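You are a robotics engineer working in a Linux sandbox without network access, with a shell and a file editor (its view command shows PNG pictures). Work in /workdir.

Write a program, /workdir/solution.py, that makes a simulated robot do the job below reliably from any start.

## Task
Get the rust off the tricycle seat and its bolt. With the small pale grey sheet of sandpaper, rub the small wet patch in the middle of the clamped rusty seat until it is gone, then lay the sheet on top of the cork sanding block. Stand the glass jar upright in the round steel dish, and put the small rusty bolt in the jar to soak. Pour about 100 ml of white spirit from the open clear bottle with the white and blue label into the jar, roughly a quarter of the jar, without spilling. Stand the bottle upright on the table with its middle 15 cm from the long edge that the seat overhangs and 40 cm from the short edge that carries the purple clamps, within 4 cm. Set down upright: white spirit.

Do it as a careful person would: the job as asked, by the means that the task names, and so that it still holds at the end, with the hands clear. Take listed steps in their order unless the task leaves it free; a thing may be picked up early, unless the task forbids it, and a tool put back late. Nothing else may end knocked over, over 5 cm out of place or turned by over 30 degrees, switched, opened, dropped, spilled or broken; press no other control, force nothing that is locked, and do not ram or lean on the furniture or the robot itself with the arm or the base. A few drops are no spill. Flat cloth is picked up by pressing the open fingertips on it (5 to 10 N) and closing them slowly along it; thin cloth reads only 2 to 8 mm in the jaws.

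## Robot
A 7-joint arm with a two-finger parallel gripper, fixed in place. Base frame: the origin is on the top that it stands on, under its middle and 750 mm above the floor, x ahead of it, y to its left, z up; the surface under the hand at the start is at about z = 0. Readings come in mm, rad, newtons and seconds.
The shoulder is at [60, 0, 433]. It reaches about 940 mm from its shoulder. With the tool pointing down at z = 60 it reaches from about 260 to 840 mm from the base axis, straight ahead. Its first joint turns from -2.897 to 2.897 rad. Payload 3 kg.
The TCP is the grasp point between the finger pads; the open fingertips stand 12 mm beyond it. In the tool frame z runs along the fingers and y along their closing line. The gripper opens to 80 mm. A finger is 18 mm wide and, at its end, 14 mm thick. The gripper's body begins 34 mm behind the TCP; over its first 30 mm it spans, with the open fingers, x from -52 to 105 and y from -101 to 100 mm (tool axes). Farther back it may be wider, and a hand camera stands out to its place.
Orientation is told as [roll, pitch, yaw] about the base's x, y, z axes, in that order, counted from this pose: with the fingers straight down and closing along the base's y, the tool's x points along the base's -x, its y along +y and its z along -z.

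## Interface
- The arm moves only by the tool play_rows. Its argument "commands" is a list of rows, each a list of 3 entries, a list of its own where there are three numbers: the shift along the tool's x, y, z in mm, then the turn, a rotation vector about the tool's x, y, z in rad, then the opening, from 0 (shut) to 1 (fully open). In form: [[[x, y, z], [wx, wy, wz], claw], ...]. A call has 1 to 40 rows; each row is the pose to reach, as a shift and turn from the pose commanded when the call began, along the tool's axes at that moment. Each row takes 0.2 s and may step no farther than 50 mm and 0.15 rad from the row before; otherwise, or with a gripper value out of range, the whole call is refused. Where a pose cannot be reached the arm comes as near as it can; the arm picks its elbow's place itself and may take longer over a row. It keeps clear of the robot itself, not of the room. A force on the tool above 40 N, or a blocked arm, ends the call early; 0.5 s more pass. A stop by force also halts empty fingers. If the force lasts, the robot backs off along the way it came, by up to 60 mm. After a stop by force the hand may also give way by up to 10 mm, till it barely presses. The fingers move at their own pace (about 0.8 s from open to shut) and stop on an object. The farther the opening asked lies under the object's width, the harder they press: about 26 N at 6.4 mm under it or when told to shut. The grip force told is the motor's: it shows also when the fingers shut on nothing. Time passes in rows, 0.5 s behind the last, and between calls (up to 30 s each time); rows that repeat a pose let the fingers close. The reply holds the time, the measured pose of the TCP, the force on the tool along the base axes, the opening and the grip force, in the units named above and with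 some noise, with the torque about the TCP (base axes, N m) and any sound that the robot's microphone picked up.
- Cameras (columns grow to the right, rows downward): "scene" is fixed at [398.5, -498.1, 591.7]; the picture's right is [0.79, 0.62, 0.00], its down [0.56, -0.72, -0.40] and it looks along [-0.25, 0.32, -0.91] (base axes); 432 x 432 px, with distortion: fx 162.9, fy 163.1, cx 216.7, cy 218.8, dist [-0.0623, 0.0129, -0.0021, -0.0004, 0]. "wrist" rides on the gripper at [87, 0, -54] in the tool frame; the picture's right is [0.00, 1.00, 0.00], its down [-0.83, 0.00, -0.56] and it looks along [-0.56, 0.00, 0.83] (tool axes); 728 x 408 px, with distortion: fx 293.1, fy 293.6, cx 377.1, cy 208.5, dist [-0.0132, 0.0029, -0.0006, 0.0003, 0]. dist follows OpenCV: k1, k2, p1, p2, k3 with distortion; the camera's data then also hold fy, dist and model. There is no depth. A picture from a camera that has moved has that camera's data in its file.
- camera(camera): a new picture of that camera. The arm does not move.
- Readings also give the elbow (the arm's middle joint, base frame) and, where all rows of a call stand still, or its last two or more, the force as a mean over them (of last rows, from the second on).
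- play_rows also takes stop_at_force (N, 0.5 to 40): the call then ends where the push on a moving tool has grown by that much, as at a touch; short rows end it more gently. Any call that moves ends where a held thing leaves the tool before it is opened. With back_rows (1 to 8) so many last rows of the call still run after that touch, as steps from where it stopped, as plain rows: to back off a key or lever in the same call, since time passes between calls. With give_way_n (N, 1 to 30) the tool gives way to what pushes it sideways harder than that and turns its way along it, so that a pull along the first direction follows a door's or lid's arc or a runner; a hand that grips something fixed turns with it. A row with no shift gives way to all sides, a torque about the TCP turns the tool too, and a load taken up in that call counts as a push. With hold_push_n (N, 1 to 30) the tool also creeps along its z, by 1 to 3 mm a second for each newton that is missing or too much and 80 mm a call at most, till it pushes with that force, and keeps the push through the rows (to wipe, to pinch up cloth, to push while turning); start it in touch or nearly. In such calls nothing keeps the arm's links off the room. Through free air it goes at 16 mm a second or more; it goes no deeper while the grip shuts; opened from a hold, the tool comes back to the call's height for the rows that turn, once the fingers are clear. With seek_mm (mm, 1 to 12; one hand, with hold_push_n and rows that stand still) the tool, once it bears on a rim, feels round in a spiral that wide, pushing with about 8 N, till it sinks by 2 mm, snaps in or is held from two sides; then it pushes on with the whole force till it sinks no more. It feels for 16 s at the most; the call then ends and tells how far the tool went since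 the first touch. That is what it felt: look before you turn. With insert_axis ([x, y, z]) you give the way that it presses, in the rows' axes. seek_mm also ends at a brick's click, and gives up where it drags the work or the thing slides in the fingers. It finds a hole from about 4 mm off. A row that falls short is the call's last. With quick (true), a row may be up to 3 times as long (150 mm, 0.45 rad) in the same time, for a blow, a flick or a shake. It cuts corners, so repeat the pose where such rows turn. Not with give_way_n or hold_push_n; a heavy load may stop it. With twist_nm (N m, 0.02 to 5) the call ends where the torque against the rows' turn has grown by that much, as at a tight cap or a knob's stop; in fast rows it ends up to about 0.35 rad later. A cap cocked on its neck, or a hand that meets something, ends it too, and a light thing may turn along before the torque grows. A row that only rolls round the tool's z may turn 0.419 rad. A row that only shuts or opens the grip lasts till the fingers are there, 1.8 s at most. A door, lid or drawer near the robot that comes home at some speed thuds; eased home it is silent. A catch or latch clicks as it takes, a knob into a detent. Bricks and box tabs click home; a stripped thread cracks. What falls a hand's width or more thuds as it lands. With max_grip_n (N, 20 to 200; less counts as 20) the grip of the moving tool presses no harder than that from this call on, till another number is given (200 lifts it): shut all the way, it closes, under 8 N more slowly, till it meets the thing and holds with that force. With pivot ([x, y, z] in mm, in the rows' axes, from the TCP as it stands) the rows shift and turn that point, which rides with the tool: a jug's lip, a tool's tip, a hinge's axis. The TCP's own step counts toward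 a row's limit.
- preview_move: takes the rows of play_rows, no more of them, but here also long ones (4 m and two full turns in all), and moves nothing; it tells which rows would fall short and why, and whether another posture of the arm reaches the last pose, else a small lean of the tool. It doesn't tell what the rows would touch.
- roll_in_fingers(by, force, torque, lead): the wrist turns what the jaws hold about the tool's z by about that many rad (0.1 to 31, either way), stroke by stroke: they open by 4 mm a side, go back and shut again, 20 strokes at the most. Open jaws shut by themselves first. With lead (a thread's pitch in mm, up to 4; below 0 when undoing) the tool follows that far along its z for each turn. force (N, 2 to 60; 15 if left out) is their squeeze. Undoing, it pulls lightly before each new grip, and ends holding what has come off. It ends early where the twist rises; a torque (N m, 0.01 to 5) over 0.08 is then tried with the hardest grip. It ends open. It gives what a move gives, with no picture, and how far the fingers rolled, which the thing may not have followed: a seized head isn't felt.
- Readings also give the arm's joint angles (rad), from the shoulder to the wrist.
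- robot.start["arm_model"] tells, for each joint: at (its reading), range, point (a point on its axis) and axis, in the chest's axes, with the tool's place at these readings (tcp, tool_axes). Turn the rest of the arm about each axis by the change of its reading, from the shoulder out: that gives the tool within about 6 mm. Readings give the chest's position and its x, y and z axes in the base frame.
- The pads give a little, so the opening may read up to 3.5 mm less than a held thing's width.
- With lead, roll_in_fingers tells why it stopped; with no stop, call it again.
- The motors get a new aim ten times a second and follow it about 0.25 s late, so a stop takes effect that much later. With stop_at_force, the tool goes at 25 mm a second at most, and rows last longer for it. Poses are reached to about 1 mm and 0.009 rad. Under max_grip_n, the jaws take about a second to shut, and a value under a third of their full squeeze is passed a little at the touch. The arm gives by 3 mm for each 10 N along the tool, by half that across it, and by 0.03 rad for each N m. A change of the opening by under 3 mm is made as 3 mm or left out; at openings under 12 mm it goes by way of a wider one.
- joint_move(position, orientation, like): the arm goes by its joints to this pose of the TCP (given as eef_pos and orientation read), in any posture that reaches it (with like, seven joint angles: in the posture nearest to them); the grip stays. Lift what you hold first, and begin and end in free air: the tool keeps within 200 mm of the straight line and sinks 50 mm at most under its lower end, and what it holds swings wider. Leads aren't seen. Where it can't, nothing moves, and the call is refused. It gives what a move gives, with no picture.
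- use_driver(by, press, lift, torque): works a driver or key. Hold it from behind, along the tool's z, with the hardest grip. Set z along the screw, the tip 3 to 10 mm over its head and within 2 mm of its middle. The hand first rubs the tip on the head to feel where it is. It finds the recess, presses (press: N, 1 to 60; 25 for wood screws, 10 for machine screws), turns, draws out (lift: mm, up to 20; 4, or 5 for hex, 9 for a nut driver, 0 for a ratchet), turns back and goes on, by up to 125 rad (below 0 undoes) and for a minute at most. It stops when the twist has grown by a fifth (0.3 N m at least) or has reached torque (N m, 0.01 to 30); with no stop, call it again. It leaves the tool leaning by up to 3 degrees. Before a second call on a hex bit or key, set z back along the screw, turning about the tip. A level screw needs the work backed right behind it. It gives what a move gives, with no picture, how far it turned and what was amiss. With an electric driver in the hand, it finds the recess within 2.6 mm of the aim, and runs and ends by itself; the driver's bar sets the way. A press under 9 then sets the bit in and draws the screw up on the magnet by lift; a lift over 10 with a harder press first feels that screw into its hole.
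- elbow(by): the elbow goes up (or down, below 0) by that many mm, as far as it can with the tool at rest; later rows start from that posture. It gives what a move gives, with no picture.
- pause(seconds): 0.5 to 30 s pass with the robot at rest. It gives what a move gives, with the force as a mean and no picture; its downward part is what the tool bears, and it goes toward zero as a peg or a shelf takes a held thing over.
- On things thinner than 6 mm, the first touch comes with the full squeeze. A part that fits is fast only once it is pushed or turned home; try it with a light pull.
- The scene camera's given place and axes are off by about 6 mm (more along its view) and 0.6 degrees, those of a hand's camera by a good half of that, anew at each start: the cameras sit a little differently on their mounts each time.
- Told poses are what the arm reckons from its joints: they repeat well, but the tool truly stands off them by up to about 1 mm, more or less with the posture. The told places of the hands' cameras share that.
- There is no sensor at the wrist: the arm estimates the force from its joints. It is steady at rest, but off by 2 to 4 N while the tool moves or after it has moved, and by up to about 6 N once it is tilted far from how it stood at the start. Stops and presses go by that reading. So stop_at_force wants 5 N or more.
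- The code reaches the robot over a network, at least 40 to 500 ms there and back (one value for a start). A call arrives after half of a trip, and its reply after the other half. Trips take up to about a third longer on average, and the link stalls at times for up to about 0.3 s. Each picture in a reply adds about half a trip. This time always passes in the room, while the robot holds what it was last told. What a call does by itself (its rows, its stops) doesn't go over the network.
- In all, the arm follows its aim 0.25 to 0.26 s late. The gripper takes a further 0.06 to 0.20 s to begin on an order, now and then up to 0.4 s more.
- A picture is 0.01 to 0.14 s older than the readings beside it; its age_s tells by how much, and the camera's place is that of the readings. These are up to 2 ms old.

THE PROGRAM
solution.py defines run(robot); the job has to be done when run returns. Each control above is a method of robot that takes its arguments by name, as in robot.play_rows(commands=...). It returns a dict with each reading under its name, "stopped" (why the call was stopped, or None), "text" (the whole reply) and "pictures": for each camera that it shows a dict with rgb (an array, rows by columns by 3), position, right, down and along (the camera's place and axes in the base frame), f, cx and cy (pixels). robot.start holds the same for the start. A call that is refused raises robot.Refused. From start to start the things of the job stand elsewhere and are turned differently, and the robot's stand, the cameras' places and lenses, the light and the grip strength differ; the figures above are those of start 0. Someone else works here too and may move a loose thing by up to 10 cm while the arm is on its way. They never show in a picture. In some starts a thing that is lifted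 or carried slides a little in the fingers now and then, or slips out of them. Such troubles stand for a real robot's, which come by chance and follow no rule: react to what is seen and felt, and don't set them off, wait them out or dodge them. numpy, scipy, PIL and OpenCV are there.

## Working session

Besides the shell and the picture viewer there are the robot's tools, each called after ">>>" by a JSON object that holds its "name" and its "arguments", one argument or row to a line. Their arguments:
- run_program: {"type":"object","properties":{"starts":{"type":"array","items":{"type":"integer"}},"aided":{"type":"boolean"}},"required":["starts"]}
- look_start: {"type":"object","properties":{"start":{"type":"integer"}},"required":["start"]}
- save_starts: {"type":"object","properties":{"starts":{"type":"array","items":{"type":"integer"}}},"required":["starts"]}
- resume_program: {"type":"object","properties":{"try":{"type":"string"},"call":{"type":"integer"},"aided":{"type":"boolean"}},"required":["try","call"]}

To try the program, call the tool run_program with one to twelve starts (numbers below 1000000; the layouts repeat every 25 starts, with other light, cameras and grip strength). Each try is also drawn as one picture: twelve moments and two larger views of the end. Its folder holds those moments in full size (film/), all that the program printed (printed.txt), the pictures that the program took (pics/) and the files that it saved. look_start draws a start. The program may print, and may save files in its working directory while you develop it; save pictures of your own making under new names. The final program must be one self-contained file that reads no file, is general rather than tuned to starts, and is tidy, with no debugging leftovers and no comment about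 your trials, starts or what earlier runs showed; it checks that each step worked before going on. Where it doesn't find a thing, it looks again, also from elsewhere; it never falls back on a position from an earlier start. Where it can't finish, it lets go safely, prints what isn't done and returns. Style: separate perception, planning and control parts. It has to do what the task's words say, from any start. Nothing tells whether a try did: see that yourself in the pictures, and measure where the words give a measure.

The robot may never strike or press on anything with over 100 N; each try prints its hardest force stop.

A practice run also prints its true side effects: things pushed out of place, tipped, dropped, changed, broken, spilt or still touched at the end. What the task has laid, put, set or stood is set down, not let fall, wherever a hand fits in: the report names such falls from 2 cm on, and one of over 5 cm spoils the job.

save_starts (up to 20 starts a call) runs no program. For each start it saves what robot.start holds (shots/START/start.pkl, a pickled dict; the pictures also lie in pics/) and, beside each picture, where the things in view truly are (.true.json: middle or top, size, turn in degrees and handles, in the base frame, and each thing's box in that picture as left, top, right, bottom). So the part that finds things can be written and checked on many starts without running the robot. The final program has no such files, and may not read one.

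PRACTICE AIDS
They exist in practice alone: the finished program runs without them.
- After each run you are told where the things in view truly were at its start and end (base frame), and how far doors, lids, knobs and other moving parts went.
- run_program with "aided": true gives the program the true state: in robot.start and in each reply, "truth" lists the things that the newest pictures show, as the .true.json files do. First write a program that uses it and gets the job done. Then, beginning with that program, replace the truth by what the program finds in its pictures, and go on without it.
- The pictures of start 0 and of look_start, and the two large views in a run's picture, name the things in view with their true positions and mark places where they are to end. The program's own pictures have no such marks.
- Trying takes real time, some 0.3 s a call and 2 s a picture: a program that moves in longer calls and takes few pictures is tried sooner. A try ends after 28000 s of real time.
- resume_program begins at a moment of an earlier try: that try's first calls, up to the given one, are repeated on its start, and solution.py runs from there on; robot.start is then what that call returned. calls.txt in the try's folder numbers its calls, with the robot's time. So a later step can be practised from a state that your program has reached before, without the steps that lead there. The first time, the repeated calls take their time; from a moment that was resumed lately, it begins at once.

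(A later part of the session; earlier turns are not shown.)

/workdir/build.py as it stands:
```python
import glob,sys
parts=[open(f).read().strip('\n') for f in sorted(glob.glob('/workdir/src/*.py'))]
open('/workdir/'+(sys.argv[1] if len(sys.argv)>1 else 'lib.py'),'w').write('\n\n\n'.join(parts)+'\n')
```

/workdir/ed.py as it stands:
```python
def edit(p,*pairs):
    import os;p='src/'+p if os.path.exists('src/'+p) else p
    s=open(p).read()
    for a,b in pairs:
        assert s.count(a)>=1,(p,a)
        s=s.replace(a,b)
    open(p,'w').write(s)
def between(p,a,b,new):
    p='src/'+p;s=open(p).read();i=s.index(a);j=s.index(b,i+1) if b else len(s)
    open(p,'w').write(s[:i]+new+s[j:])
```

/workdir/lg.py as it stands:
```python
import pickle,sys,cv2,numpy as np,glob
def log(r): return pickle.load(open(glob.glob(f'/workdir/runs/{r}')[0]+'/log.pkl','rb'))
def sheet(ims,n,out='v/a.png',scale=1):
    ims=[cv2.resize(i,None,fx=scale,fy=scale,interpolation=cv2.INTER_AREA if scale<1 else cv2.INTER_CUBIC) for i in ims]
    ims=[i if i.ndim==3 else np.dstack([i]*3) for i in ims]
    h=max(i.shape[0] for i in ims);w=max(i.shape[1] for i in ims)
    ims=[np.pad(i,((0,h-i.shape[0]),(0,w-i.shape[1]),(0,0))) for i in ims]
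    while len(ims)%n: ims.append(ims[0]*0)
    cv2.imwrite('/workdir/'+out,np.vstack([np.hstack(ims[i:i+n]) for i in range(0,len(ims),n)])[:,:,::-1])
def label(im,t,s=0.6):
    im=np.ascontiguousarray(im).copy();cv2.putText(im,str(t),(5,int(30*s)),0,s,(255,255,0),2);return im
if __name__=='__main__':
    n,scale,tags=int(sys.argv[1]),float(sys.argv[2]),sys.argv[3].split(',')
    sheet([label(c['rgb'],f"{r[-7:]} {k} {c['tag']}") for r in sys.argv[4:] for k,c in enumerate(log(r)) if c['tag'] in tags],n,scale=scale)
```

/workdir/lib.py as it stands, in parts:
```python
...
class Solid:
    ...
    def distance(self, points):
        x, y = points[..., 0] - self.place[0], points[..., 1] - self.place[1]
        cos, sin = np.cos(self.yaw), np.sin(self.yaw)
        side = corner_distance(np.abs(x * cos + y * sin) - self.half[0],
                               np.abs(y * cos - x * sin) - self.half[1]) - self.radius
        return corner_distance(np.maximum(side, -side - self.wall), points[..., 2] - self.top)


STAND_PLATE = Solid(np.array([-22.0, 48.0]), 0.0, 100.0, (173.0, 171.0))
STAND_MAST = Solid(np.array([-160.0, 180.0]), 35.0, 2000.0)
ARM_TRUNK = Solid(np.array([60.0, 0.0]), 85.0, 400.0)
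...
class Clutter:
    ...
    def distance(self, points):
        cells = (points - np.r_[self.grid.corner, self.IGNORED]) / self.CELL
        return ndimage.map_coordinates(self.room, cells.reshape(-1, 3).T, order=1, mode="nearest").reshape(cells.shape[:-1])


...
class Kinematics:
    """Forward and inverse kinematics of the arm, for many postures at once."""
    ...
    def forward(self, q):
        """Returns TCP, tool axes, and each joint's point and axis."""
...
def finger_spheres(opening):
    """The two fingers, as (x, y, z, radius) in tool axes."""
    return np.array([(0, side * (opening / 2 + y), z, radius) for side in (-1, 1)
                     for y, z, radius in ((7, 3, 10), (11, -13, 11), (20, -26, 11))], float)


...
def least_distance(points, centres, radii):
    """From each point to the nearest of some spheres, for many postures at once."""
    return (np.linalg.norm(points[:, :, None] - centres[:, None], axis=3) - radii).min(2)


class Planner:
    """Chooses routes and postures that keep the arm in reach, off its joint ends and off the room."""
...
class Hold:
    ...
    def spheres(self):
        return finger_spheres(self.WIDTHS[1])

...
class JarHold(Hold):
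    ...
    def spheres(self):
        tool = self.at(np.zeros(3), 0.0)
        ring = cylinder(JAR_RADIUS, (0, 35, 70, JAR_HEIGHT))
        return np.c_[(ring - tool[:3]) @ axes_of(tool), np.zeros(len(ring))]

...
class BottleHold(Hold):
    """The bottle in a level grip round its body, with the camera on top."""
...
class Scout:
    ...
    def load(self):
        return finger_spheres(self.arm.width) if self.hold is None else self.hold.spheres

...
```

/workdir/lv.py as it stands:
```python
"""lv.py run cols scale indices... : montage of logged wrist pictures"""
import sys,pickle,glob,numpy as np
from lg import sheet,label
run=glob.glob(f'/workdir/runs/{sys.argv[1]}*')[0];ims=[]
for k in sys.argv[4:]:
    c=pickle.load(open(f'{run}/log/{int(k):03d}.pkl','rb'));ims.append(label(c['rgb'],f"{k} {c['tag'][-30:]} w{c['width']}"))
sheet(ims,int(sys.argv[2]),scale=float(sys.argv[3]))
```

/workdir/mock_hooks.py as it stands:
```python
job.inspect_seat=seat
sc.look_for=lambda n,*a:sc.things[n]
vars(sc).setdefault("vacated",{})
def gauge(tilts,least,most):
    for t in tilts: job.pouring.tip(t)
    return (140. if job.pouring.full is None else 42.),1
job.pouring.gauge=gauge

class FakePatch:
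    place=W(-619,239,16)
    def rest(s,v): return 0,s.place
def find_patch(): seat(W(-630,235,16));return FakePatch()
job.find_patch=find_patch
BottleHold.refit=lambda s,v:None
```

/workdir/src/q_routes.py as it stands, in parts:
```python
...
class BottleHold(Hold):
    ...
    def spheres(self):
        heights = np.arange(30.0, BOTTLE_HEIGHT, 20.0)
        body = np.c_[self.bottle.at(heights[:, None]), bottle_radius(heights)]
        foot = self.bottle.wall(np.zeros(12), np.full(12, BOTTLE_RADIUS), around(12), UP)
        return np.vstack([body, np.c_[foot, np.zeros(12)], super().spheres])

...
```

```bash
cd /workdir && cat src/p_plan.py src/k_kin.py
```

```text
def finger_spheres(opening):
    """The two fingers, as (x, y, z, radius) in tool axes."""
    return np.array([(0, side * (opening / 2 + y), z, radius) for side in (-1, 1)
                     for y, z, radius in ((7, 3, 10), (11, -13, 11), (20, -26, 11))], float)


@dataclass
class Stage:
    """Alternative routes for one piece of work, with what is carried and what is in the way."""
    routes: np.ndarray
    solids: list
    costs: np.ndarray = 0.0
    load: np.ndarray = field(default_factory=lambda: finger_spheres(FULL_OPENING))
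    heights: tuple = (0.0, 200.0, 350.0)
    margin: float = 25.0
    may_jump: bool = True
    touched: list = field(default_factory=list)
    release: int = -1
    load_after: np.ndarray = None

    @property
    def on_the_way(self):
        """Things that a route may touch are kept clear of on the way to it."""
        return replace(self, solids=self.solids + self.touched)


@dataclass
class Plan:
    """A chosen route and the way to it: by the transit's waypoints, or by the joints to entry."""
    index: int
    route: np.ndarray
    posture: np.ndarray
    mark: float = 0.0
    transit: np.ndarray = None
    entry: np.ndarray = None
    before: "Plan" = None


def hand_spheres():
    """The gripper, its camera and the arm's last link, as (x, y, z, radius) in tool axes."""
    body = [(x * side, y, z, 0) for x, z in ((24, -34), (30, -70), (30, -105))
            for side in (-1, 1) for y in np.linspace(-101, 101, 9)]
    camera = [(x, y, z, 0) for x in (60, 110) for y in (-18, 18) for z in (-50, -85)]
    box = [(-52, y, z, 0) for y in (-20, 20) for z in (-50, -85)]
    link = [(0, 0, -130, 48), (0, 0, -170, 50), (0, -60, -132, 32), (0, 0, -225, 55)]
    return np.array(body + camera + box + link, float)


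def least_distance(points, centres, radii):
    """From each point to the nearest of some spheres, for many postures at once."""
    return (np.linalg.norm(points[:, :, None] - centres[:, None], axis=3) - radii).min(2)


class Planner:
    """Chooses routes and postures that keep the arm in reach, off its joint ends and off the room."""

    HAND = hand_spheres()
    # Spheres by their offsets along the fifth and sixth joint's axes, or the second's, and their radii.
    FOREARM = np.array([(0, 0, 58), (0, 75, 55), (-90, 70, 35), (-90, 0, 45), (-180, 30, 60), (-270, 0, 65), (-360, 0, 70)])
    SHOULDER = np.array([(offset, 90) for offset in (-75, -37, 0, 37, 75)])
    UPPER_ARM_RADIUS, LEAST_CLEARANCE = 80.0, 3.0
    JUMP_HEIGHT = 360.0
    HIGH_REACH = (320.0, 720.0)
    BEAM = 12
    GOOD_MARK = 1.1

    def __init__(self, kinematics):
        self.kin = kinematics
        self.dead_ends, self.refused = [], []

    def clearance(self, q, stage):
        """The least distance of the arm, the hand and its load from the room and from the robot itself."""
        tcp, tool, points, axes = self.kin.forward(q)
        spheres = np.vstack([self.HAND, stage.load])
        hand = tcp[:, None] + spheres[:, :3] @ tool.transpose(0, 2, 1)
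        forearm = points[:, 4, None] + self.FOREARM[:, :2] @ axes[:, 4:6]
        centres, radii = np.concatenate([hand, forearm], 1), np.r_[spheres[:, 3], self.FOREARM[:, 2]]
        load = slice(len(self.HAND), len(spheres))
        distance = centres[..., 2].copy()
        distance[:, load] = least_distance(hand[:, load], forearm, self.FOREARM[:, 2])
        shoulder = points[:, 1, None] + self.SHOULDER[:, :1] * axes[:, 1, None]
        distance = np.minimum(distance, least_distance(centres, shoulder, self.SHOULDER[:, 1]))
        for solid in [*stage.solids, STAND_PLATE, STAND_MAST, ARM_TRUNK]:
            distance = np.minimum(distance, solid.distance(centres))
        upper_arm = np.stack([(points[:, 1] + points[:, 2]) / 2, points[:, 2], points[:, 3]], 1)
        return np.minimum((distance - radii).min(1), STAND_MAST.distance(upper_arm).min(1) - self.UPPER_ARM_RADIUS)

    def rate(self, q, stage):
        """A mark of up to 1 for each posture; at 0 or below it cannot be used."""
        room = (self.clearance(q, stage) - self.LEAST_CLEARANCE) / stage.margin
        off_dead_ends = [5 * np.abs(q - end)[:, 1:].max(1) - 0.5 for end in self.dead_ends]
        return np.min([room, self.kin.ease(q), *off_dead_ends], 0).clip(max=1)

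    def trace(self, q, routes, stage, usable=True, leaving=False):
        """Follows the routes from postures q; returns the last postures and marks, -inf where it does not go.

        When leaving, the first stretch does not count as long as it gets no worse."""
        q, least, total, count = q.copy(), np.ones(len(q)) * usable, np.ones(len(q)), np.ones(len(q))
        leaving, best = np.full(len(q), leaving), self.rate(q, stage)
        for leg in range(routes.shape[1] - 1):
            first, change = routes[:, leg], routes[:, leg + 1] - routes[:, leg]
            steps = np.ceil(np.maximum(np.linalg.norm(change[:, :3], axis=1) / 25,
                                       np.abs(change[:, 3:]).max(1) / 0.15))
            for step in range(1, int(steps.max()) + 1):
                live = np.flatnonzero((least > 0) & (steps >= step))
                if len(live):
                    here = first[live] + change[live] * step / steps[live, None]
                    q[live], miss = self.kin.solve(q[live], here[:, :3], axes_of(here), 3)
                    marks = np.where(miss < 3, self.rate(q[live], stage), -np.inf)
                    best[live] = np.maximum(best[live], marks)
                    leaving[live] &= marks > best[live] - 0.05
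                    least[live] = np.minimum(least[live], np.where(leaving[live], 1, marks))
                    total[live] += marks
                    count[live] += 1
        least = np.minimum(least, best)
        return q, np.where(least > 0, 1 + 0.4 * np.log(least.clip(1e-3)) + 0.5 * total / count, -np.inf)

    def work_through(self, q, transits, routes, stage):
        """Traces the transits and then the routes, with the load left behind where it is released."""
        parts = [(transits, stage.on_the_way), (routes, stage)]
        if stage.load_after is not None:
            parts[1:] = [(routes[:, :stage.release + 1], stage),
                         (routes[:, stage.release:], replace(stage, load=stage.load_after))]
        marks = np.full(len(q), np.inf)
        for waypoints, part in parts:
            q, new_marks = self.trace(q, waypoints, part, marks > -np.inf, waypoints is transits)
            marks = np.minimum(marks, new_marks)
        return q, marks

    def swing(self, first, last, height, long_way):
        """Waypoints from pose to pose: up to a height, round the shoulder, and down."""
        hub = self.kin.shoulder[:2]
        ends = np.array([first, last])
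        angles = bearing(ends[:, :2] - hub)
        twist = wrap(ends[1, 3] - ends[0, 3] - angles[1] + angles[0])
        ends[1, 3] = ends[0, 3] + angles[1] - angles[0] + twist - long_way * np.copysign(2 * np.pi, twist)
        way = np.linspace(ends[0], ends[1], 6)
        radii = np.linspace(*np.linalg.norm(ends[:, :2] - hub, axis=1), 6)
        if height > ends[:, 2].min():
            radii = np.clip(radii, *self.HIGH_REACH)
        way[:, :2] = hub + radii[:, None] * heading(np.linspace(*angles, 6))[:, :2]
        way[:, 2] = np.maximum(way[:, 2], height)
        return np.vstack([ends[0], way, ends[1]])

    def by_rows(self, plans, stage):
        """All ways to go on from the end of one of the plans through a route of the stage."""
        options = []
        for plan, index, long_way in itertools.product(plans, range(len(stage.routes)), (0, 1)):
            first, last = plan.route[-1], stage.routes[index][0]
            for height in {max(height, min(first[2], last[2])) for height in stage.heights}:
                transit = self.swing(first, last, height, long_way)
                if abs(transit[-1, 3] - transit[0, 3]) < 1.7 * np.pi:
                    route = stage.routes[index] + (transit[-1] - last)
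                    options.append(Plan(index, route, plan.posture, plan.mark, transit, before=plan))
        q, marks = self.work_through(*map(np.array, zip(*[(plan.posture, plan.transit, plan.route)
                                                          for plan in options])), stage)
        for plan, posture, mark in zip(options, q, marks):
            change = np.abs(np.diff(plan.transit, axis=0))
            plan.posture = posture
            plan.mark += mark - change[:, :3].sum() / 8000 - change[:, 3:].sum() / 60
        return [plan for plan, mark in zip(options, marks) if mark > -np.inf]

    def aloft(self, poses, farther=0.0):
        """The poses, moved to where the arm is free to change its posture."""
        poses = poses.copy()
        outward = poses[..., :2] - self.kin.shoulder[:2]
        radius = np.linalg.norm(outward, axis=-1, keepdims=True)
        poses[..., :2] += outward * (np.clip(radius + farther, *self.HIGH_REACH) / radius - 1)
        poses[..., 2] = np.maximum(poses[..., 2], self.JUMP_HEIGHT)
        return poses

    def by_joints(self, start, stage):
        """All ways to rise, change posture high above the bench, and go down through a route."""
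        here = start.route[-1]
        tops = [self.aloft(here, farther) for farther in (0, 100, 200)]
        ends = [np.r_[top[:4], lean, top[5]] for top in tops for lean in (here[4], 0.0)]
        rises = np.array([[here, via, end] for end in ends for via in (
            np.r_[here[:2], end[2], here[3:]], here, np.r_[end[:2], here[2:]], np.r_[end[:2], here[2] + 40, end[3:]])])
        q, marks = self.trace(np.tile(start.posture, (len(rises), 1)), rises, stage.on_the_way, leaving=True)
        best = np.argmax(marks - 0.02 * np.arange(len(rises)))
        rise, risen, rise_mark = rises[best], q[best], marks[best]
        if rise_mark == -np.inf:
            return []
        routes = np.concatenate([stage.routes[:, :1], stage.routes], 1)
        routes[:, 0] = self.aloft(routes[:, 0])
        indices, entries = self.kin.postures(routes[:, 0])
        if not len(indices):
            return []
        q, marks = self.work_through(entries, routes[indices, :2], stage.routes[indices], stage)
        effort = 0.25 + np.abs(entries - risen).sum(1) / 60 + max(0.8 - rise_mark, 0)
        for share in np.linspace(0.1, 0.9, 9):
            between = risen + share * (entries - risen)
            marks[self.clearance(between, stage.on_the_way) < 20] = -np.inf
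            effort += 0.2 * (self.kin.forward(between)[0][:, 2] < self.JUMP_HEIGHT - 45)
        for refused in self.refused:
            marks[np.abs(entries - refused)[:, :4].max(1) < 0.35] = -np.inf
        return [Plan(index, routes[index], q[k], start.mark + marks[k] - effort[k], rise, entries[k], start)
                for k, index in enumerate(indices) if marks[k] > -np.inf]

    def detours(self, start, stage):
        """Plans that only bring the hand to other free places near by, to set out from."""
        here = start.route[-1]
        shifts = [np.zeros(3), *heading(around(8)) * 130]
        ways = np.array([[here, raised(here, rise), here + np.r_[shift + UP * rise, turn, 0, 0]]
                         for rise in (0, 90, 180) for shift in shifts for turn in (0.0, -0.8, 0.8)])
        q, marks = self.trace(np.tile(start.posture, (len(ways), 1)), ways, stage.on_the_way, leaving=True)
        marks += self.rate(q, stage.on_the_way) - 2.5
        return self.best_few([Plan(-1, way[-1:], posture, mark, way)
                              for way, posture, mark in zip(ways, q, marks) if mark > -np.inf])

    def best_few(self, plans):
        beam = []
        for plan in sorted(plans, key=lambda plan: -plan.mark):
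            if len(beam) < self.BEAM and all(np.abs(plan.posture - kept.posture).max() > 0.25 for kept in beam):
                beam.append(plan)
        return beam

    def search(self, beam, stages):
        """How many of the stages can be done one after another, and the best plan for the last of them."""
        for depth, stage in enumerate(stages):
            plans = self.by_rows(beam, stage)
            if stage.may_jump:
                plans += [plan for before in beam[:2] for plan in self.by_joints(before, stage)]
            if not plans:
                return depth, beam[0]
            costs = np.broadcast_to(stage.costs, len(stage.routes))
            for plan in plans:
                plan.mark -= costs[plan.index] + 0.5 * self.kin.swivel(plan.posture)[0]
            beam = self.best_few(plans)
        return len(stages), beam[0]

    def best_way(self, starts, ways):
        """The index of the way that goes farthest and best, and the plan for its first stage, or None."""
        results = []
        for stages in ways:
            to_beat = self.GOOD_MARK * len(stages) - np.min(stages[0].costs)
            if any(depth == len(stages) and plan.mark > to_beat for depth, plan in results):
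                break
            results.append(self.search(starts, stages))
        way = max(range(len(results)), key=lambda k: (results[k][0], results[k][1].mark))
        depth, plan = results[way]
        for _ in range(depth - 1):
            plan = plan.before
        return way, plan if depth else None

    def choose(self, here, q, ways):
        """Of several ways, each a list of stages, the index of the best and the plan for its first stage."""
        start = Plan(-1, here[None], q)
        way, plan = self.best_way([start], ways)
        if plan is None and not ways[0][0].may_jump and (starts := self.detours(start, ways[0][0])):
            way, plan = self.best_way(starts, ways)
        if plan is None:
            raise NoWay("there is no clear way for the arm")
        if plan.before is not start:
            plan.transit = np.vstack([plan.before.transit, plan.transit])
        return way, plan
class Kinematics:
    """Forward and inverse kinematics of the arm, for many postures at once."""

    STRAIGHT_ELBOW, LEVER = 0.47, 300.0

    def __init__(self, start):
        model = start["arm_model"]
        chest = np.array(start["chest axes"], float)
        origin = np.array(start["chest position"], float)
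        self.home = np.array(model["at"], float)
        self.low, self.high = np.array(model["range"], float).T
        self.points = origin + np.array(model["point"]) @ chest
        self.axes = unit(np.array(model["axis"]) @ chest)
        self.tcp = origin + np.array(model["tcp"]) @ chest
        self.tool = Rotation.from_matrix((np.array(model["tool_axes"]) @ chest).T).as_matrix()
        self.shoulder = self.points[0]
        self.cross = np.array([np.cross(np.eye(3), a) for a in self.axes])

    def forward(self, q):
        """Returns TCP, tool axes, and each joint's point and axis."""
        q = np.atleast_2d(q) - self.home
        count = len(q)
        rot, shift = np.tile(np.eye(3), (count, 1, 1)), np.zeros((count, 3))
        points, axes = np.empty((count, 7, 3)), np.empty((count, 7, 3))
        for j, cross in enumerate(self.cross):
            points[:, j] = rot @ self.points[j] + shift
            axes[:, j] = rot @ self.axes[j]
            angle = q[:, j, None, None]
            rot = rot @ (np.eye(3) + np.sin(angle) * cross + (1 - np.cos(angle)) * (cross @ cross))
            shift = points[:, j] - rot @ self.points[j]
        return rot @ self.tcp + shift, rot @ self.tool, points, axes

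    def jacobian(self, tcp, points, axes):
        return np.concatenate([np.cross(axes, tcp[:, None] - points) / self.LEVER, axes], 2)

    def solve(self, q, place, axes, rounds=25, margin=0.0):
        """Damped least squares from postures q to the poses; returns postures and misses in mm."""
        q = np.array(np.atleast_2d(q), float)
        for step in range(rounds + 1):
            tcp, tool, points, joint_axes = self.forward(q)
            error = np.hstack([(place - tcp) / self.LEVER, rotvec(axes @ tool.transpose(0, 2, 1))])
            miss = self.LEVER * np.linalg.norm(error, axis=1)
            if step == rounds or miss.max() < 0.05:
                return q, miss
            jac = self.jacobian(tcp, points, joint_axes)
            for _ in range(2):
                gram = jac.transpose(0, 2, 1) @ jac + 1e-3 * np.eye(6)
                change = (jac @ np.linalg.solve(gram, error[..., None]))[..., 0]
                blocked = (((q <= self.low + margin) & (change < 0))
                           | ((q >= self.high - margin) & (change > 0)))
                if not blocked.any():
                    break
                jac = jac * ~blocked[..., None]
            change /= np.maximum(1, np.abs(change).max(1, keepdims=True) / 0.5)
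            q = np.clip(q + change, self.low + margin, self.high - margin)

    def agility(self, q):
        """How freely the tool can move in its hardest direction."""
        tcp, _, points, axes = self.forward(q)
        jac = self.jacobian(tcp, points, axes)
        return np.sqrt(np.linalg.eigvalsh(jac.transpose(0, 2, 1) @ jac)[:, 0].clip(0))

    def ease(self, q):
        """1 or more where no joint is near its end, the elbow is bent and the wrist free; 0 where that is lost."""
        slack = np.minimum(q - self.low, self.high - q).min(-1)
        wrist = 0.1 + q[:, 5] / 0.45
        straight = wrist < 1
        if straight.any():
            wrist[straight] = np.maximum(wrist[straight], (self.agility(q[straight]) - 0.08) / 0.15)
        return np.min([slack / 0.3, 0.1 + (q[:, 3] - self.STRAIGHT_ELBOW) / 0.5, wrist], 0)

    def swivel(self, q):
        """0 with the elbow on top, 1 with the arm lying on its side."""
        return self.forward(q)[3][:, 3, 2] ** 2

    def postures(self, poses):
        """Several postures for each pose; returns the poses' indices and the postures."""
        arms = [(0.0, 0.3, 0.0), (-0.6, 0.3, 0.6), (0.6, 0.3, -0.6), (-0.9, 0.9, 1.3), (0.9, 0.9, -1.3)]
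        seeds = np.array([(*arm, 1.9, twist, 1.2, roll) for arm in arms for twist in (-1.6, 0.0, 1.6)
                          for roll in (-2.3, 0.6)])
        indices = np.repeat(np.arange(len(poses)), len(seeds))
        q = np.tile(seeds, (len(poses), 1))
        q[:, 0] += bearing(poses[indices, :3] - self.shoulder)
        q, miss = self.solve(q, poses[indices, :3], axes_of(poses[indices]), 30, 0.25)
        kept = []
        for k in np.flatnonzero(miss < 1):
            if all(indices[j] != indices[k] or np.abs(q[j] - q[k]).max() > 0.3 for j in kept[-len(seeds):]):
                kept.append(k)
        return indices[kept], q[kept]
```

```bash
cd /workdir && export OMP_NUM_THREADS=1 && python build.py && ls runs/065_start329/*.pkl && cat > /tmp/a.py <<'E'
import sys;sys.path.insert(0,'/workdir')
from lib import *
import pickle,glob
np.set_printoptions(precision=2,suppress=True,linewidth=200)
st=pickle.load(open('shots/4/start.pkl','rb'));kin=Kinematics(st);P=Planner(kin)
print(kin.low,kin.high)
for f in sorted(glob.glob('runs/0[4-6]*/short*.pkl')):
    q0,p0,rows,r=pickle.load(open(f,'rb'))
    why=[l for l in r['text'].split('\n') if 'row' in l]
    if not why or 'body' not in why[0]: continue
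    q=np.array(r['joint angles'])[None]
    tcp,tool,points,axes=kin.forward(q)
    hand=tcp[:,None]+P.HAND[:,:3]@tool.transpose(0,2,1);fore=points[:,4,None]+P.FOREARM[:,:2]@axes[:,4:6]
    c=np.concatenate([hand,fore],1);rad=np.r_[P.HAND[:,3],P.FOREARM[:,2]]
    sh=points[:,1,None]+P.SHOULDER[:,:1]*axes[:,1,None]
    D=dict(sh=least_distance(c,sh,P.SHOULDER[:,1])-rad,plate=STAND_PLATE.distance(c)-rad,trunk=ARM_TRUNK.distance(c)-rad,mast=STAND_MAST.distance(c)-rad)
    print(f[5:],q[0],tcp[0].round(),{k:(int(v.min()),int(v.argmin()),c[0,v.argmin()].round().tolist()) for k,v in D.items() if v.min()<60})
print(len(P.HAND),P.HAND[54:])
E
python /tmp/a.py
```

```text
runs/065_start329/before_lay_sheet.pkl
runs/065_start329/before_pour.pkl
runs/065_start329/before_rub_patch.pkl
runs/065_start329/before_soak_bolt.pkl
runs/065_start329/before_stand_bottle.pkl
runs/065_start329/before_stand_jar.pkl
runs/065_start329/before_survey.pkl
runs/065_start329/short478.pkl
runs/065_start329/short483.pkl
runs/065_start329/short488.pkl
[-2.86 -1.73 -2.86  0.1  -2.86 -0.58 -3.65] [2.86 1.73 2.86 3.04 2.86 3.12 2.08]
065_start329/short478.pkl [ 0.74  0.26  0.12  2.8  -0.1   1.14 -1.4 ] [157. 100. 163.] {'plate': (38, 1, [187.0, 163.0, 112.0]), 'trunk': (34, 17, [152.0, 77.0, 270.0])}
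065_start329/short483.pkl [ 0.74  0.26  0.12  2.8  -0.11  1.14 -1.4 ] [157. 100. 163.] {'plate': (38, 1, [187.0, 163.0, 112.0]), 'trunk': (34, 17, [152.0, 77.0, 270.0])}
065_start329/short488.pkl [ 0.74  0.26  0.12  2.8  -0.1   1.14 -1.4 ] [157. 100. 163.] {'plate': (37, 1, [187.0, 163.0, 112.0]), 'trunk': (34, 17, [152.0, 77.0, 270.0])}
70 [[  60.  -18.  -50.    0.]
 [  60.  -18.  -85.    0.]
 [  60.   18.  -50.    0.]
 [  60.   18.  -85.    0.]
 [ 110.  -18.  -50.    0.]
 [ 110.  -18.  -85.    0.]
 [ 110.   18.  -50.    0.]
 [ 110.   18.  -85.    0.]
 [ -52.  -20.  -50.    0.]
 [ -52.  -20.  -85.    0.]
 [ -52.   20.  -50.    0.]
 [ -52.   20.  -85.    0.]
 [   0.    0. -130.   48.]
 [   0.    0. -170.   50.]
 [   0.  -60. -132.   32.]
 [   0.    0. -225.   55.]]
```

```bash
cd /workdir && export OMP_NUM_THREADS=1 && cat > /tmp/a.py <<'E'
import sys;sys.path.insert(0,'/workdir')
from lib import *
import pickle,glob
np.set_printoptions(precision=1,suppress=True,linewidth=200)
H=BottleHold()
for d in sorted(glob.glob('runs/0[56]*')):
    fs=sorted(glob.glob(d+'/log/*.pkl'))[-22:];worst=None
    for f in fs:
        c=pickle.load(open(f,'rb'))
        if 'gauge' not in c['tag']: continue
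        out=[]
        for sp in (Planner.HAND,finger_spheres(c['width']),H.spheres[:-6]):
            p=c['tcp']+sp[:,:3]@c['axes'].T
            out+=[(STAND_PLATE.distance(p)-sp[:,3]).min(),(ARM_TRUNK.distance(p)-sp[:,3]).min()]
        worst=np.array(out) if worst is None else np.minimum(worst,out);tcp=c['tcp']
    if worst is not None and worst.min()<45: print(d[5:],tcp,'hand',worst[:2],'fing',worst[2:4],'bottle',worst[4:])
E
python /tmp/a.py; python lv.py 065_start329 2 1.0 41 43 44 45; sed -n '/^1[5-9][0-9]/p' runs/065_start329/calls.txt | awk '$2>465' | head -32 | tr '\n' ';'
```

```text
051_start157 [218.9  41.5 158.2] hand [75.8 99.1] fing [56.5 62.2] bottle [12.9 21.3]
051_start160 [ 194.8 -110.3  144.7] hand [ 74.3 107.1] fing [30.3 73.8] bottle [19.2 23.7]
052_start167 [192.5 -84.9 144.2] hand [67.9 94.3] fing [26.9 55.7] bottle [18.1 17.5]
052_start168 [ 91.3 272.2 146.1] hand [ 42.7 189.4] fing [ 28.9 165. ] bottle [ 14.9 113.8]
060_start200 [189.4 -96.6 147.8] hand [66.9 95.9] fing [24.6 60.8] bottle [19.3 16.3]
060_start212 [  29.9 -199.   144. ] hand [104.5 149.4] fing [ 62.7 102.5] bottle [19.  73.8]
065_start303 [198.9  98.5 157.4] hand [ 54.8 116.7] fing [35.7 70.2] bottle [11.1 41.2]
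065_start325 [191.6 -99.3 145.7] hand [68.7 97.8] fing [26.3 62.5] bottle [19.  19.3]
065_start329 [157.2  99.1 157.3] hand [34.4 31.8] fing [18.3 19.4] bottle [ 9.4 12.1]
065_start337 [  35.8 -171.4  158. ] hand [ 70.5 117.7] fing [36.4 73.3] bottle [15.2 42. ]
067_start325 [193.9 -75.3 143.6] hand [67.8 94. ] fing [28.  52.5] bottle [17.9 17.3]
150 478.5 s play_rows;151 480.2 s pause;152 480.5 s camera;153 483.3 s play_rows;154 485.1 s pause;155 485.4 s camera;156 488.2 s play_rows;157 497.7 s play_rows;158 505.7 s play_rows;159 513.7 s play_rows;160 521.6 s play_rows;161 529.6 s play_rows;162 534.4 s pause;163 535.7 s play_rows;164 537.5 s pause;165 537.8 s camera;166 540.9 s play_rows;167 542.6 s pause;168 542.9 s camera;169 546.0 s play_rows;170 547.7 s pause;171 548.0 s camera;172 554.7 s play_rows;173 559.7 s play_rows;174 564.6 s play_rows;175 565.7 s play_rows;176 569.2 s play_rows;177 570.7 s play_rows;178 573.0 s play_rows;179 575.5 s play_rows;180 575.8 s camera;181 578.2 s play_rows;
```

View /workdir/v/a.png

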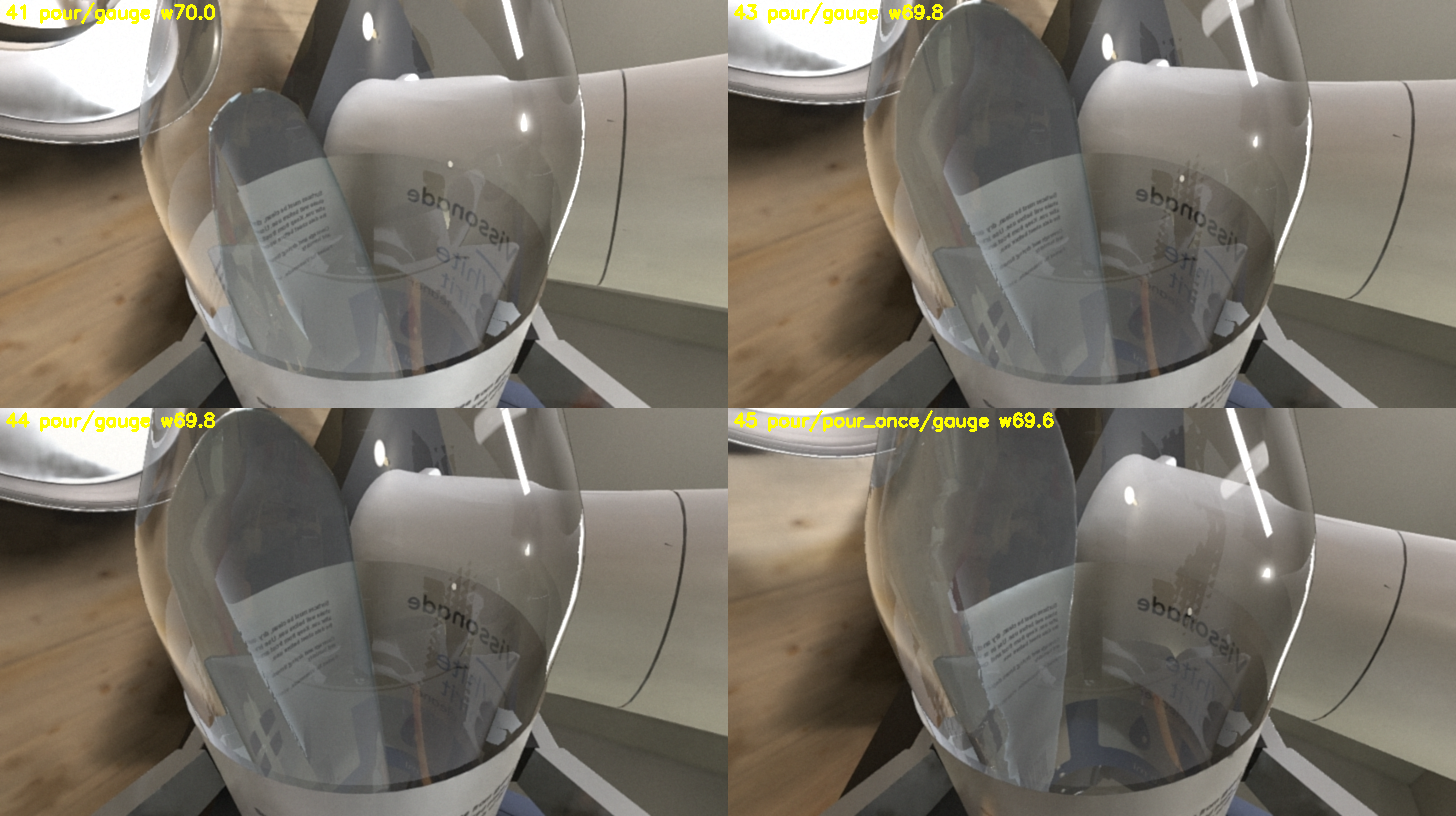

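```bash
cd /workdir && export OMP_NUM_THREADS=1 OPENBLAS_NUM_THREADS=1 && python - <<'E'
from ed import *
edit('p_plan.py',
('''        upper_arm = np.stack([(points[:, 1] + points[:, 2]) / 2, points[:, 2], points[:, 3]], 1)
        return np.minimum((distance - radii).min(1), STAND_MAST.distance(upper_arm).min(1) - self.UPPER_ARM_RADIUS)
''','''        upper_arm = np.stack([(points[:, 1] + points[:, 2]) / 2, points[:, 2], points[:, 3]], 1)
        gripper = tcp[:, None] + self.GRIPPER @ tool.transpose(0, 2, 1)
        return np.min([(distance - radii).min(1), STAND_MAST.distance(upper_arm).min(1) - self.UPPER_ARM_RADIUS,
                       ARM_TRUNK.distance(gripper).min(1) - self.GRIPPER_BERTH], 0)
'''),
('''    UPPER_ARM_RADIUS, LEAST_CLEARANCE = 80.0, 3.0
''','''    # The robot keeps its gripper a good way off its own trunk.
    GRIPPER, GRIPPER_BERTH = np.array([(0, side * y, z) for side in (-1, 1) for y, z in ((45, 3), (101, -34))]), 42.0
    UPPER_ARM_RADIUS, LEAST_CLEARANCE = 80.0, 3.0
'''))
edit('q_routes.py',
("return np.vstack([body, np.c_[foot, np.zeros(12)], super().spheres])","return np.vstack([body, np.c_[foot, np.zeros(12)], super().spheres + [0, 0, 0, 8]])"))
E
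python build.py; cat mock.py | head -120
```

```text
"""Offline run of the job's control and planning: perfect arm, no perception. usage: mock.py run_or_start ..."""
import sys,os,time,pickle,glob
import lib
from lib import *
from dev2 import world,sheet_of
from multiprocessing import Pool
class Refused(Exception): pass
class Fake:
    Refused=Refused
    def __init__(s,S):
        s.start=pickle.load(open(f'/workdir/shots/{S%25}/start.pkl','rb'));s.kin=Kinematics(s.start);s.q=np.array(s.start['joint angles'])[None];s.w=80;s.t=0;s.job=None
        s.p=np.array(s.start['eef_pos']);s.R=Rotation.from_euler('xyz',s.start['orientation']).as_matrix()@TOOL_DOWN;s.jumps=0;s.ease=9
    def read(s,stopped=None):
        with warnings.catch_warnings(action='ignore'): o=Rotation.from_matrix(s.R@TOOL_DOWN).as_euler('xyz')
        return {'eef_pos':s.p,'orientation':o,'joint angles':s.q[0],'gripper_width':s.w,'stopped':stopped,'clock':s.t,'grip_force':26,'force':[0,0,0]}
    def play_rows(s,commands,stop_at_force=None,**k):
        assert len(commands)<=40
        p,R=s.p,s.R;last=(np.zeros(3),Rotation.identity())
        for sh,tu,cl in commands:
            r=Rotation.from_rotvec(tu)
            if np.linalg.norm(sh-last[0])>50 or (last[1].inv()*r).magnitude()>0.15 or not 0<=cl<=1: raise Refused('row')
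            last=(np.array(sh),r);s.p,s.R=p+R@sh,R@r.as_matrix();s.q,miss=s.kin.solve(s.q,s.p,s.R,8);s.t+=0.2;s.ease=min(s.ease,s.kin.ease(s.q)[0])
            if miss[0]>5: print('   short',miss)
            s.w=cl*80 if cl>0 else (70 if s.R[2,0]>0.9 or s.w==70 else 0 if abs(s.w-13)<0.01 or s.w==0 else 4)
        s.t+=0.5
        if stop_at_force==5.0: s.p=s.p+UP*(8 if abs(s.w-4)>0 or not isinstance(s.job.scout.hold,BoltHold) else 5);return s.read('touch')
        return s.read()
    def joint_move(s,position,orientation,like):
        s.p=np.array(position);s.R=Rotation.from_euler('xyz',orientation).as_matrix()@TOOL_DOWN;s.q=np.array(like)[None];s.t+=4;s.jumps+=1;return s.read()
    def elbow(s,by):
        z0=s.kin.forward(s.q)[2][0,3,2]
        for _ in range(60):
            tcp,tool,pts,ax=s.kin.forward(s.q);J=np.concatenate([np.cross(ax,tcp[:,None]-pts)/300,ax],2)[0];n=np.linalg.svd(J.T)[2][-1]
            qs,m=s.kin.solve(s.q+np.array([n,-n])*0.05,s.p,s.R,4);z=s.kin.forward(qs)[2][:,3,2]*np.sign(by)-1e3*(m>1);k=z.argmax()
            if z[k]<=pts[0,3,2]*np.sign(by) or abs(pts[0,3,2]-z0)>abs(by): break
            s.q=qs[k][None]
        return s.read()
    def pause(s,seconds): s.t+=seconds;return s.read()
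class U:
    top=300
    def __init__(s,fx): s.fx=fx
    def distance(s,p): return np.min([f.distance(p) for f in s.fx[1:]],0)
def one(arg):
    S=int(arg.split('start')[-1]);robot=Fake(S);job=robot.job=Job(robot);sc=job.scene;W,yaw,th,fx=world(S);out=[]
    if 'start' in arg:
        st=pickle.load(open(f'runs/{arg}/before_rub_patch.pkl','rb'));vars(sc).update(st['scene']);job.arm.angles=st['angles'];robot.p=st['pose'][:3];robot.R=axes_of(st['pose']);robot.q=st['joints'][None];job.arm.reading=robot.read()
    else:
        hid={2:(-284,-117),5:(-448,-189),7:(-487,-87),19:(-470,-197),21:(-432,-169),22:(-486,-61)}
        sc.things=dict(th,sheet=replace(sheet_of(W,yaw),place=W(-440,0,0)));sc.things.setdefault('bolt',Solid(W(*hid.get(S,(-500,-60)),0) if S else np.array([69.,-160,0]),6,29.))
        sc.seat=Solid(W(-622,240,16),85,16);sc.clutter=U(fx);sc.corner=Corner(W(-720,270,0),heading(yaw),heading(yaw-np.pi/2));sc.middle=W(-440,0,0)
    job.scout.view=lambda:None;job.scout.find=lambda n,p:sc.things[n]
    job.line_up=lambda h,g:g
    def seat(target,used=()):
        job.scout.look_from(target,165,(22,27,34,45))
    exec(open('mock_hooks.py').read(),dict(globals(),**locals()))
    ch=job.scout.planner.choose;se=job.scout.planner.search;lack=[]
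    def search(st,stages): r=se(st,stages);lack.append(len(stages)-r[0]);return r
    job.scout.planner.search=search
    def choose(*a):
        lack.clear();pickle.dump((Planner(robot.kin),*a),open(f'v/last{S}.pkl','wb'));w,p=ch(*a)
        if min(lack): pickle.dump((Planner(robot.kin),*a),open(f'v/lack{S}.pkl','wb'))
        out.append(f"{'?'*min(lack)}{w or ''}{'j' if p.entry is not None else ''}{'!' if p.mark<0.25 else '.'}");return w,p
    job.scout.planner.choose=choose
    t=time.time()
    for words,step in job.steps[1:]:
        out.append(' '+step.__name__[:5]+':')
        try: step()
        except (Trouble,Refused) as e: out.append(f'FAIL({e})');break
        if step.__name__=='pour': out.append(f"lip{job.pouring.lay_path().heights[-3]:.0f}")
    return f"{arg} {time.time()-t:.0f}s sim{robot.t:.0f} ease{robot.ease:.2f}"+''.join(out)
if __name__=='__main__':
    with Pool(2) as p:
        for o in p.imap(one,sys.argv[1:]): print(o,flush=True)
```

```bash
cd /workdir && export OMP_NUM_THREADS=1 OPENBLAS_NUM_THREADS=1 && (timeout 1500 python mock.py 065_start329 060_start179 065_start303 065_start337 $(seq 0 24) > /tmp/mock.txt 2>&1; cat /tmp/mock.txt)
```

```text
Still running in the background as job /tmp/bash_jobs.1000/8a4af3ec8122 (pid 14158).
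```

```bash
cd /workdir && export OMP_NUM_THREADS=1 OPENBLAS_NUM_THREADS=1 && cat shc.py pch.py | head -60; sed -n '/^class Patch/,/^class Clutter/p' src/e_room.py
```

```text
"""shc.py run:idx ... : crops round the true sheet"""
import sys,pickle,glob
from lib import *
from lg import sheet,label
ims=[]
for a in sys.argv[1:]:
    r,ks=a.split(':');run=glob.glob(f'runs/{r}*')[0]
    for k in ks.split(','):
        c=pickle.load(open(f'{run}/log/{int(k):03d}.pkl','rb'));v=View(c,c['tcp'],c['axes'],c['width']);t=[t for t in c['truth'] or [] if t['name']=='sandpaper']
        x,y=v.project(np.array([t[0]['centre']]))[0] if t else (377,300)
        im=cv2.resize(cv2.getRectSubPix(np.asarray(c['rgb'],np.uint8),(220,150),(x,y)),(330,225),interpolation=cv2.INTER_CUBIC)
        ims.append(label(im,f"{r[-3:]}#{k} "+(f"z{t[0]['top_z']} {t[0]['lies_open']}" if t else ''),0.45))
sheet(ims,4,scale=1)
"""pch.py COLS run... : the seat inspections of runs, rectified; one row per run"""
import sys,pickle,glob
from lib import *
from lg import sheet,label
from dev2 import world
cols=int(sys.argv[1]);ims=[]
for r in sys.argv[2:]:
  for run in sorted(glob.glob(f'/workdir/runs/{r}*')):
    W,yaw,_,_=world(int(run.split('start')[-1]))
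    for f in sorted(glob.glob(run+'/log/*.pkl')):
        c=pickle.load(open(f,'rb'))
        if 'inspect_seat' in c['tag'] or not c['tag']:
            v=View(c,c['tcp'],c['axes'],c['width']);v.correct(c['mount'])
            g=np.array([[W(-617+x,226+y,17) for x in np.arange(-80,80,.6)] for y in np.arange(80,-80,-.6)])
            ims.append(label(v.sample(v.rgb,g).clip(0,255).astype(np.uint8),run.split('/')[-1]+' '+f[-7:-4],0.45))
    while len(ims)%cols: ims.append(ims[-1]*0)
sheet(ims,cols,scale=min(1,5.2/cols))
class Patch:
    """The greyest spot near the middle of the seat, and how much of it is still wet in later views."""

    PLAIN = 0.25

    def __init__(self, view, near):
        overhead = Overhead([view], Grid(near, 80, 1.0))
        self.grid, shape = overhead.grid, overhead.distances(PATCH_RADIUS)
        stands_out = (overhead.mean(SEAT_TOP + 1, wet_look, shape < -3)
                      - overhead.mean(SEAT_TOP + 1, wet_look, (shape > 6) & (shape < 18)))
        overhead.allowed = np.linalg.norm(self.grid.xy - near[:2], axis=2) < 40
        place, self.contrast = overhead.best(stands_out)
        look = blur(overhead.fused(SEAT_TOP + 1, wet_look)[0], 1.5)
        radii = np.linalg.norm(self.grid.xy - place[:2], axis=2)
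        cells = (look > np.median(look[radii < 10]) - 0.45 * self.contrast) & (radii < 2 * PATCH_RADIUS)
        self.cells = ndimage.binary_opening(cells, overhead.distances(5.0, rim=0) < 0) | (radii < 5)
        self.place = at_height(self.grid.xy[self.cells].mean(0), SEAT_TOP)

    def rest(self, view):
        """The share of the patch that is still wet, and the middle of that."""
        look, seen = Overhead([view], self.grid).fused(SEAT_TOP + 1, wet_look)
        ring = ndimage.binary_dilation(self.cells, iterations=15) & ~self.cells & seen
        if not ring.any():
            return 1.0, self.place
        wet = self.cells & ((blur(look, 1.5) > np.median(look[ring]) + 0.5 * self.contrast) | ~seen)
        return wet.sum() / self.cells.sum(), at_height(self.grid.xy[wet].mean(0), SEAT_TOP) if wet.any() else self.place


class Clutter:
```

```bash
cd /workdir && export OMP_NUM_THREADS=1 OPENBLAS_NUM_THREADS=1 && python pch.py 5 065_start303 065_start306 065_start337 && cp v/a.png v/b.png && python lv.py 065_start303 3 0.66 28 29 30
```

```text
(no output)
```

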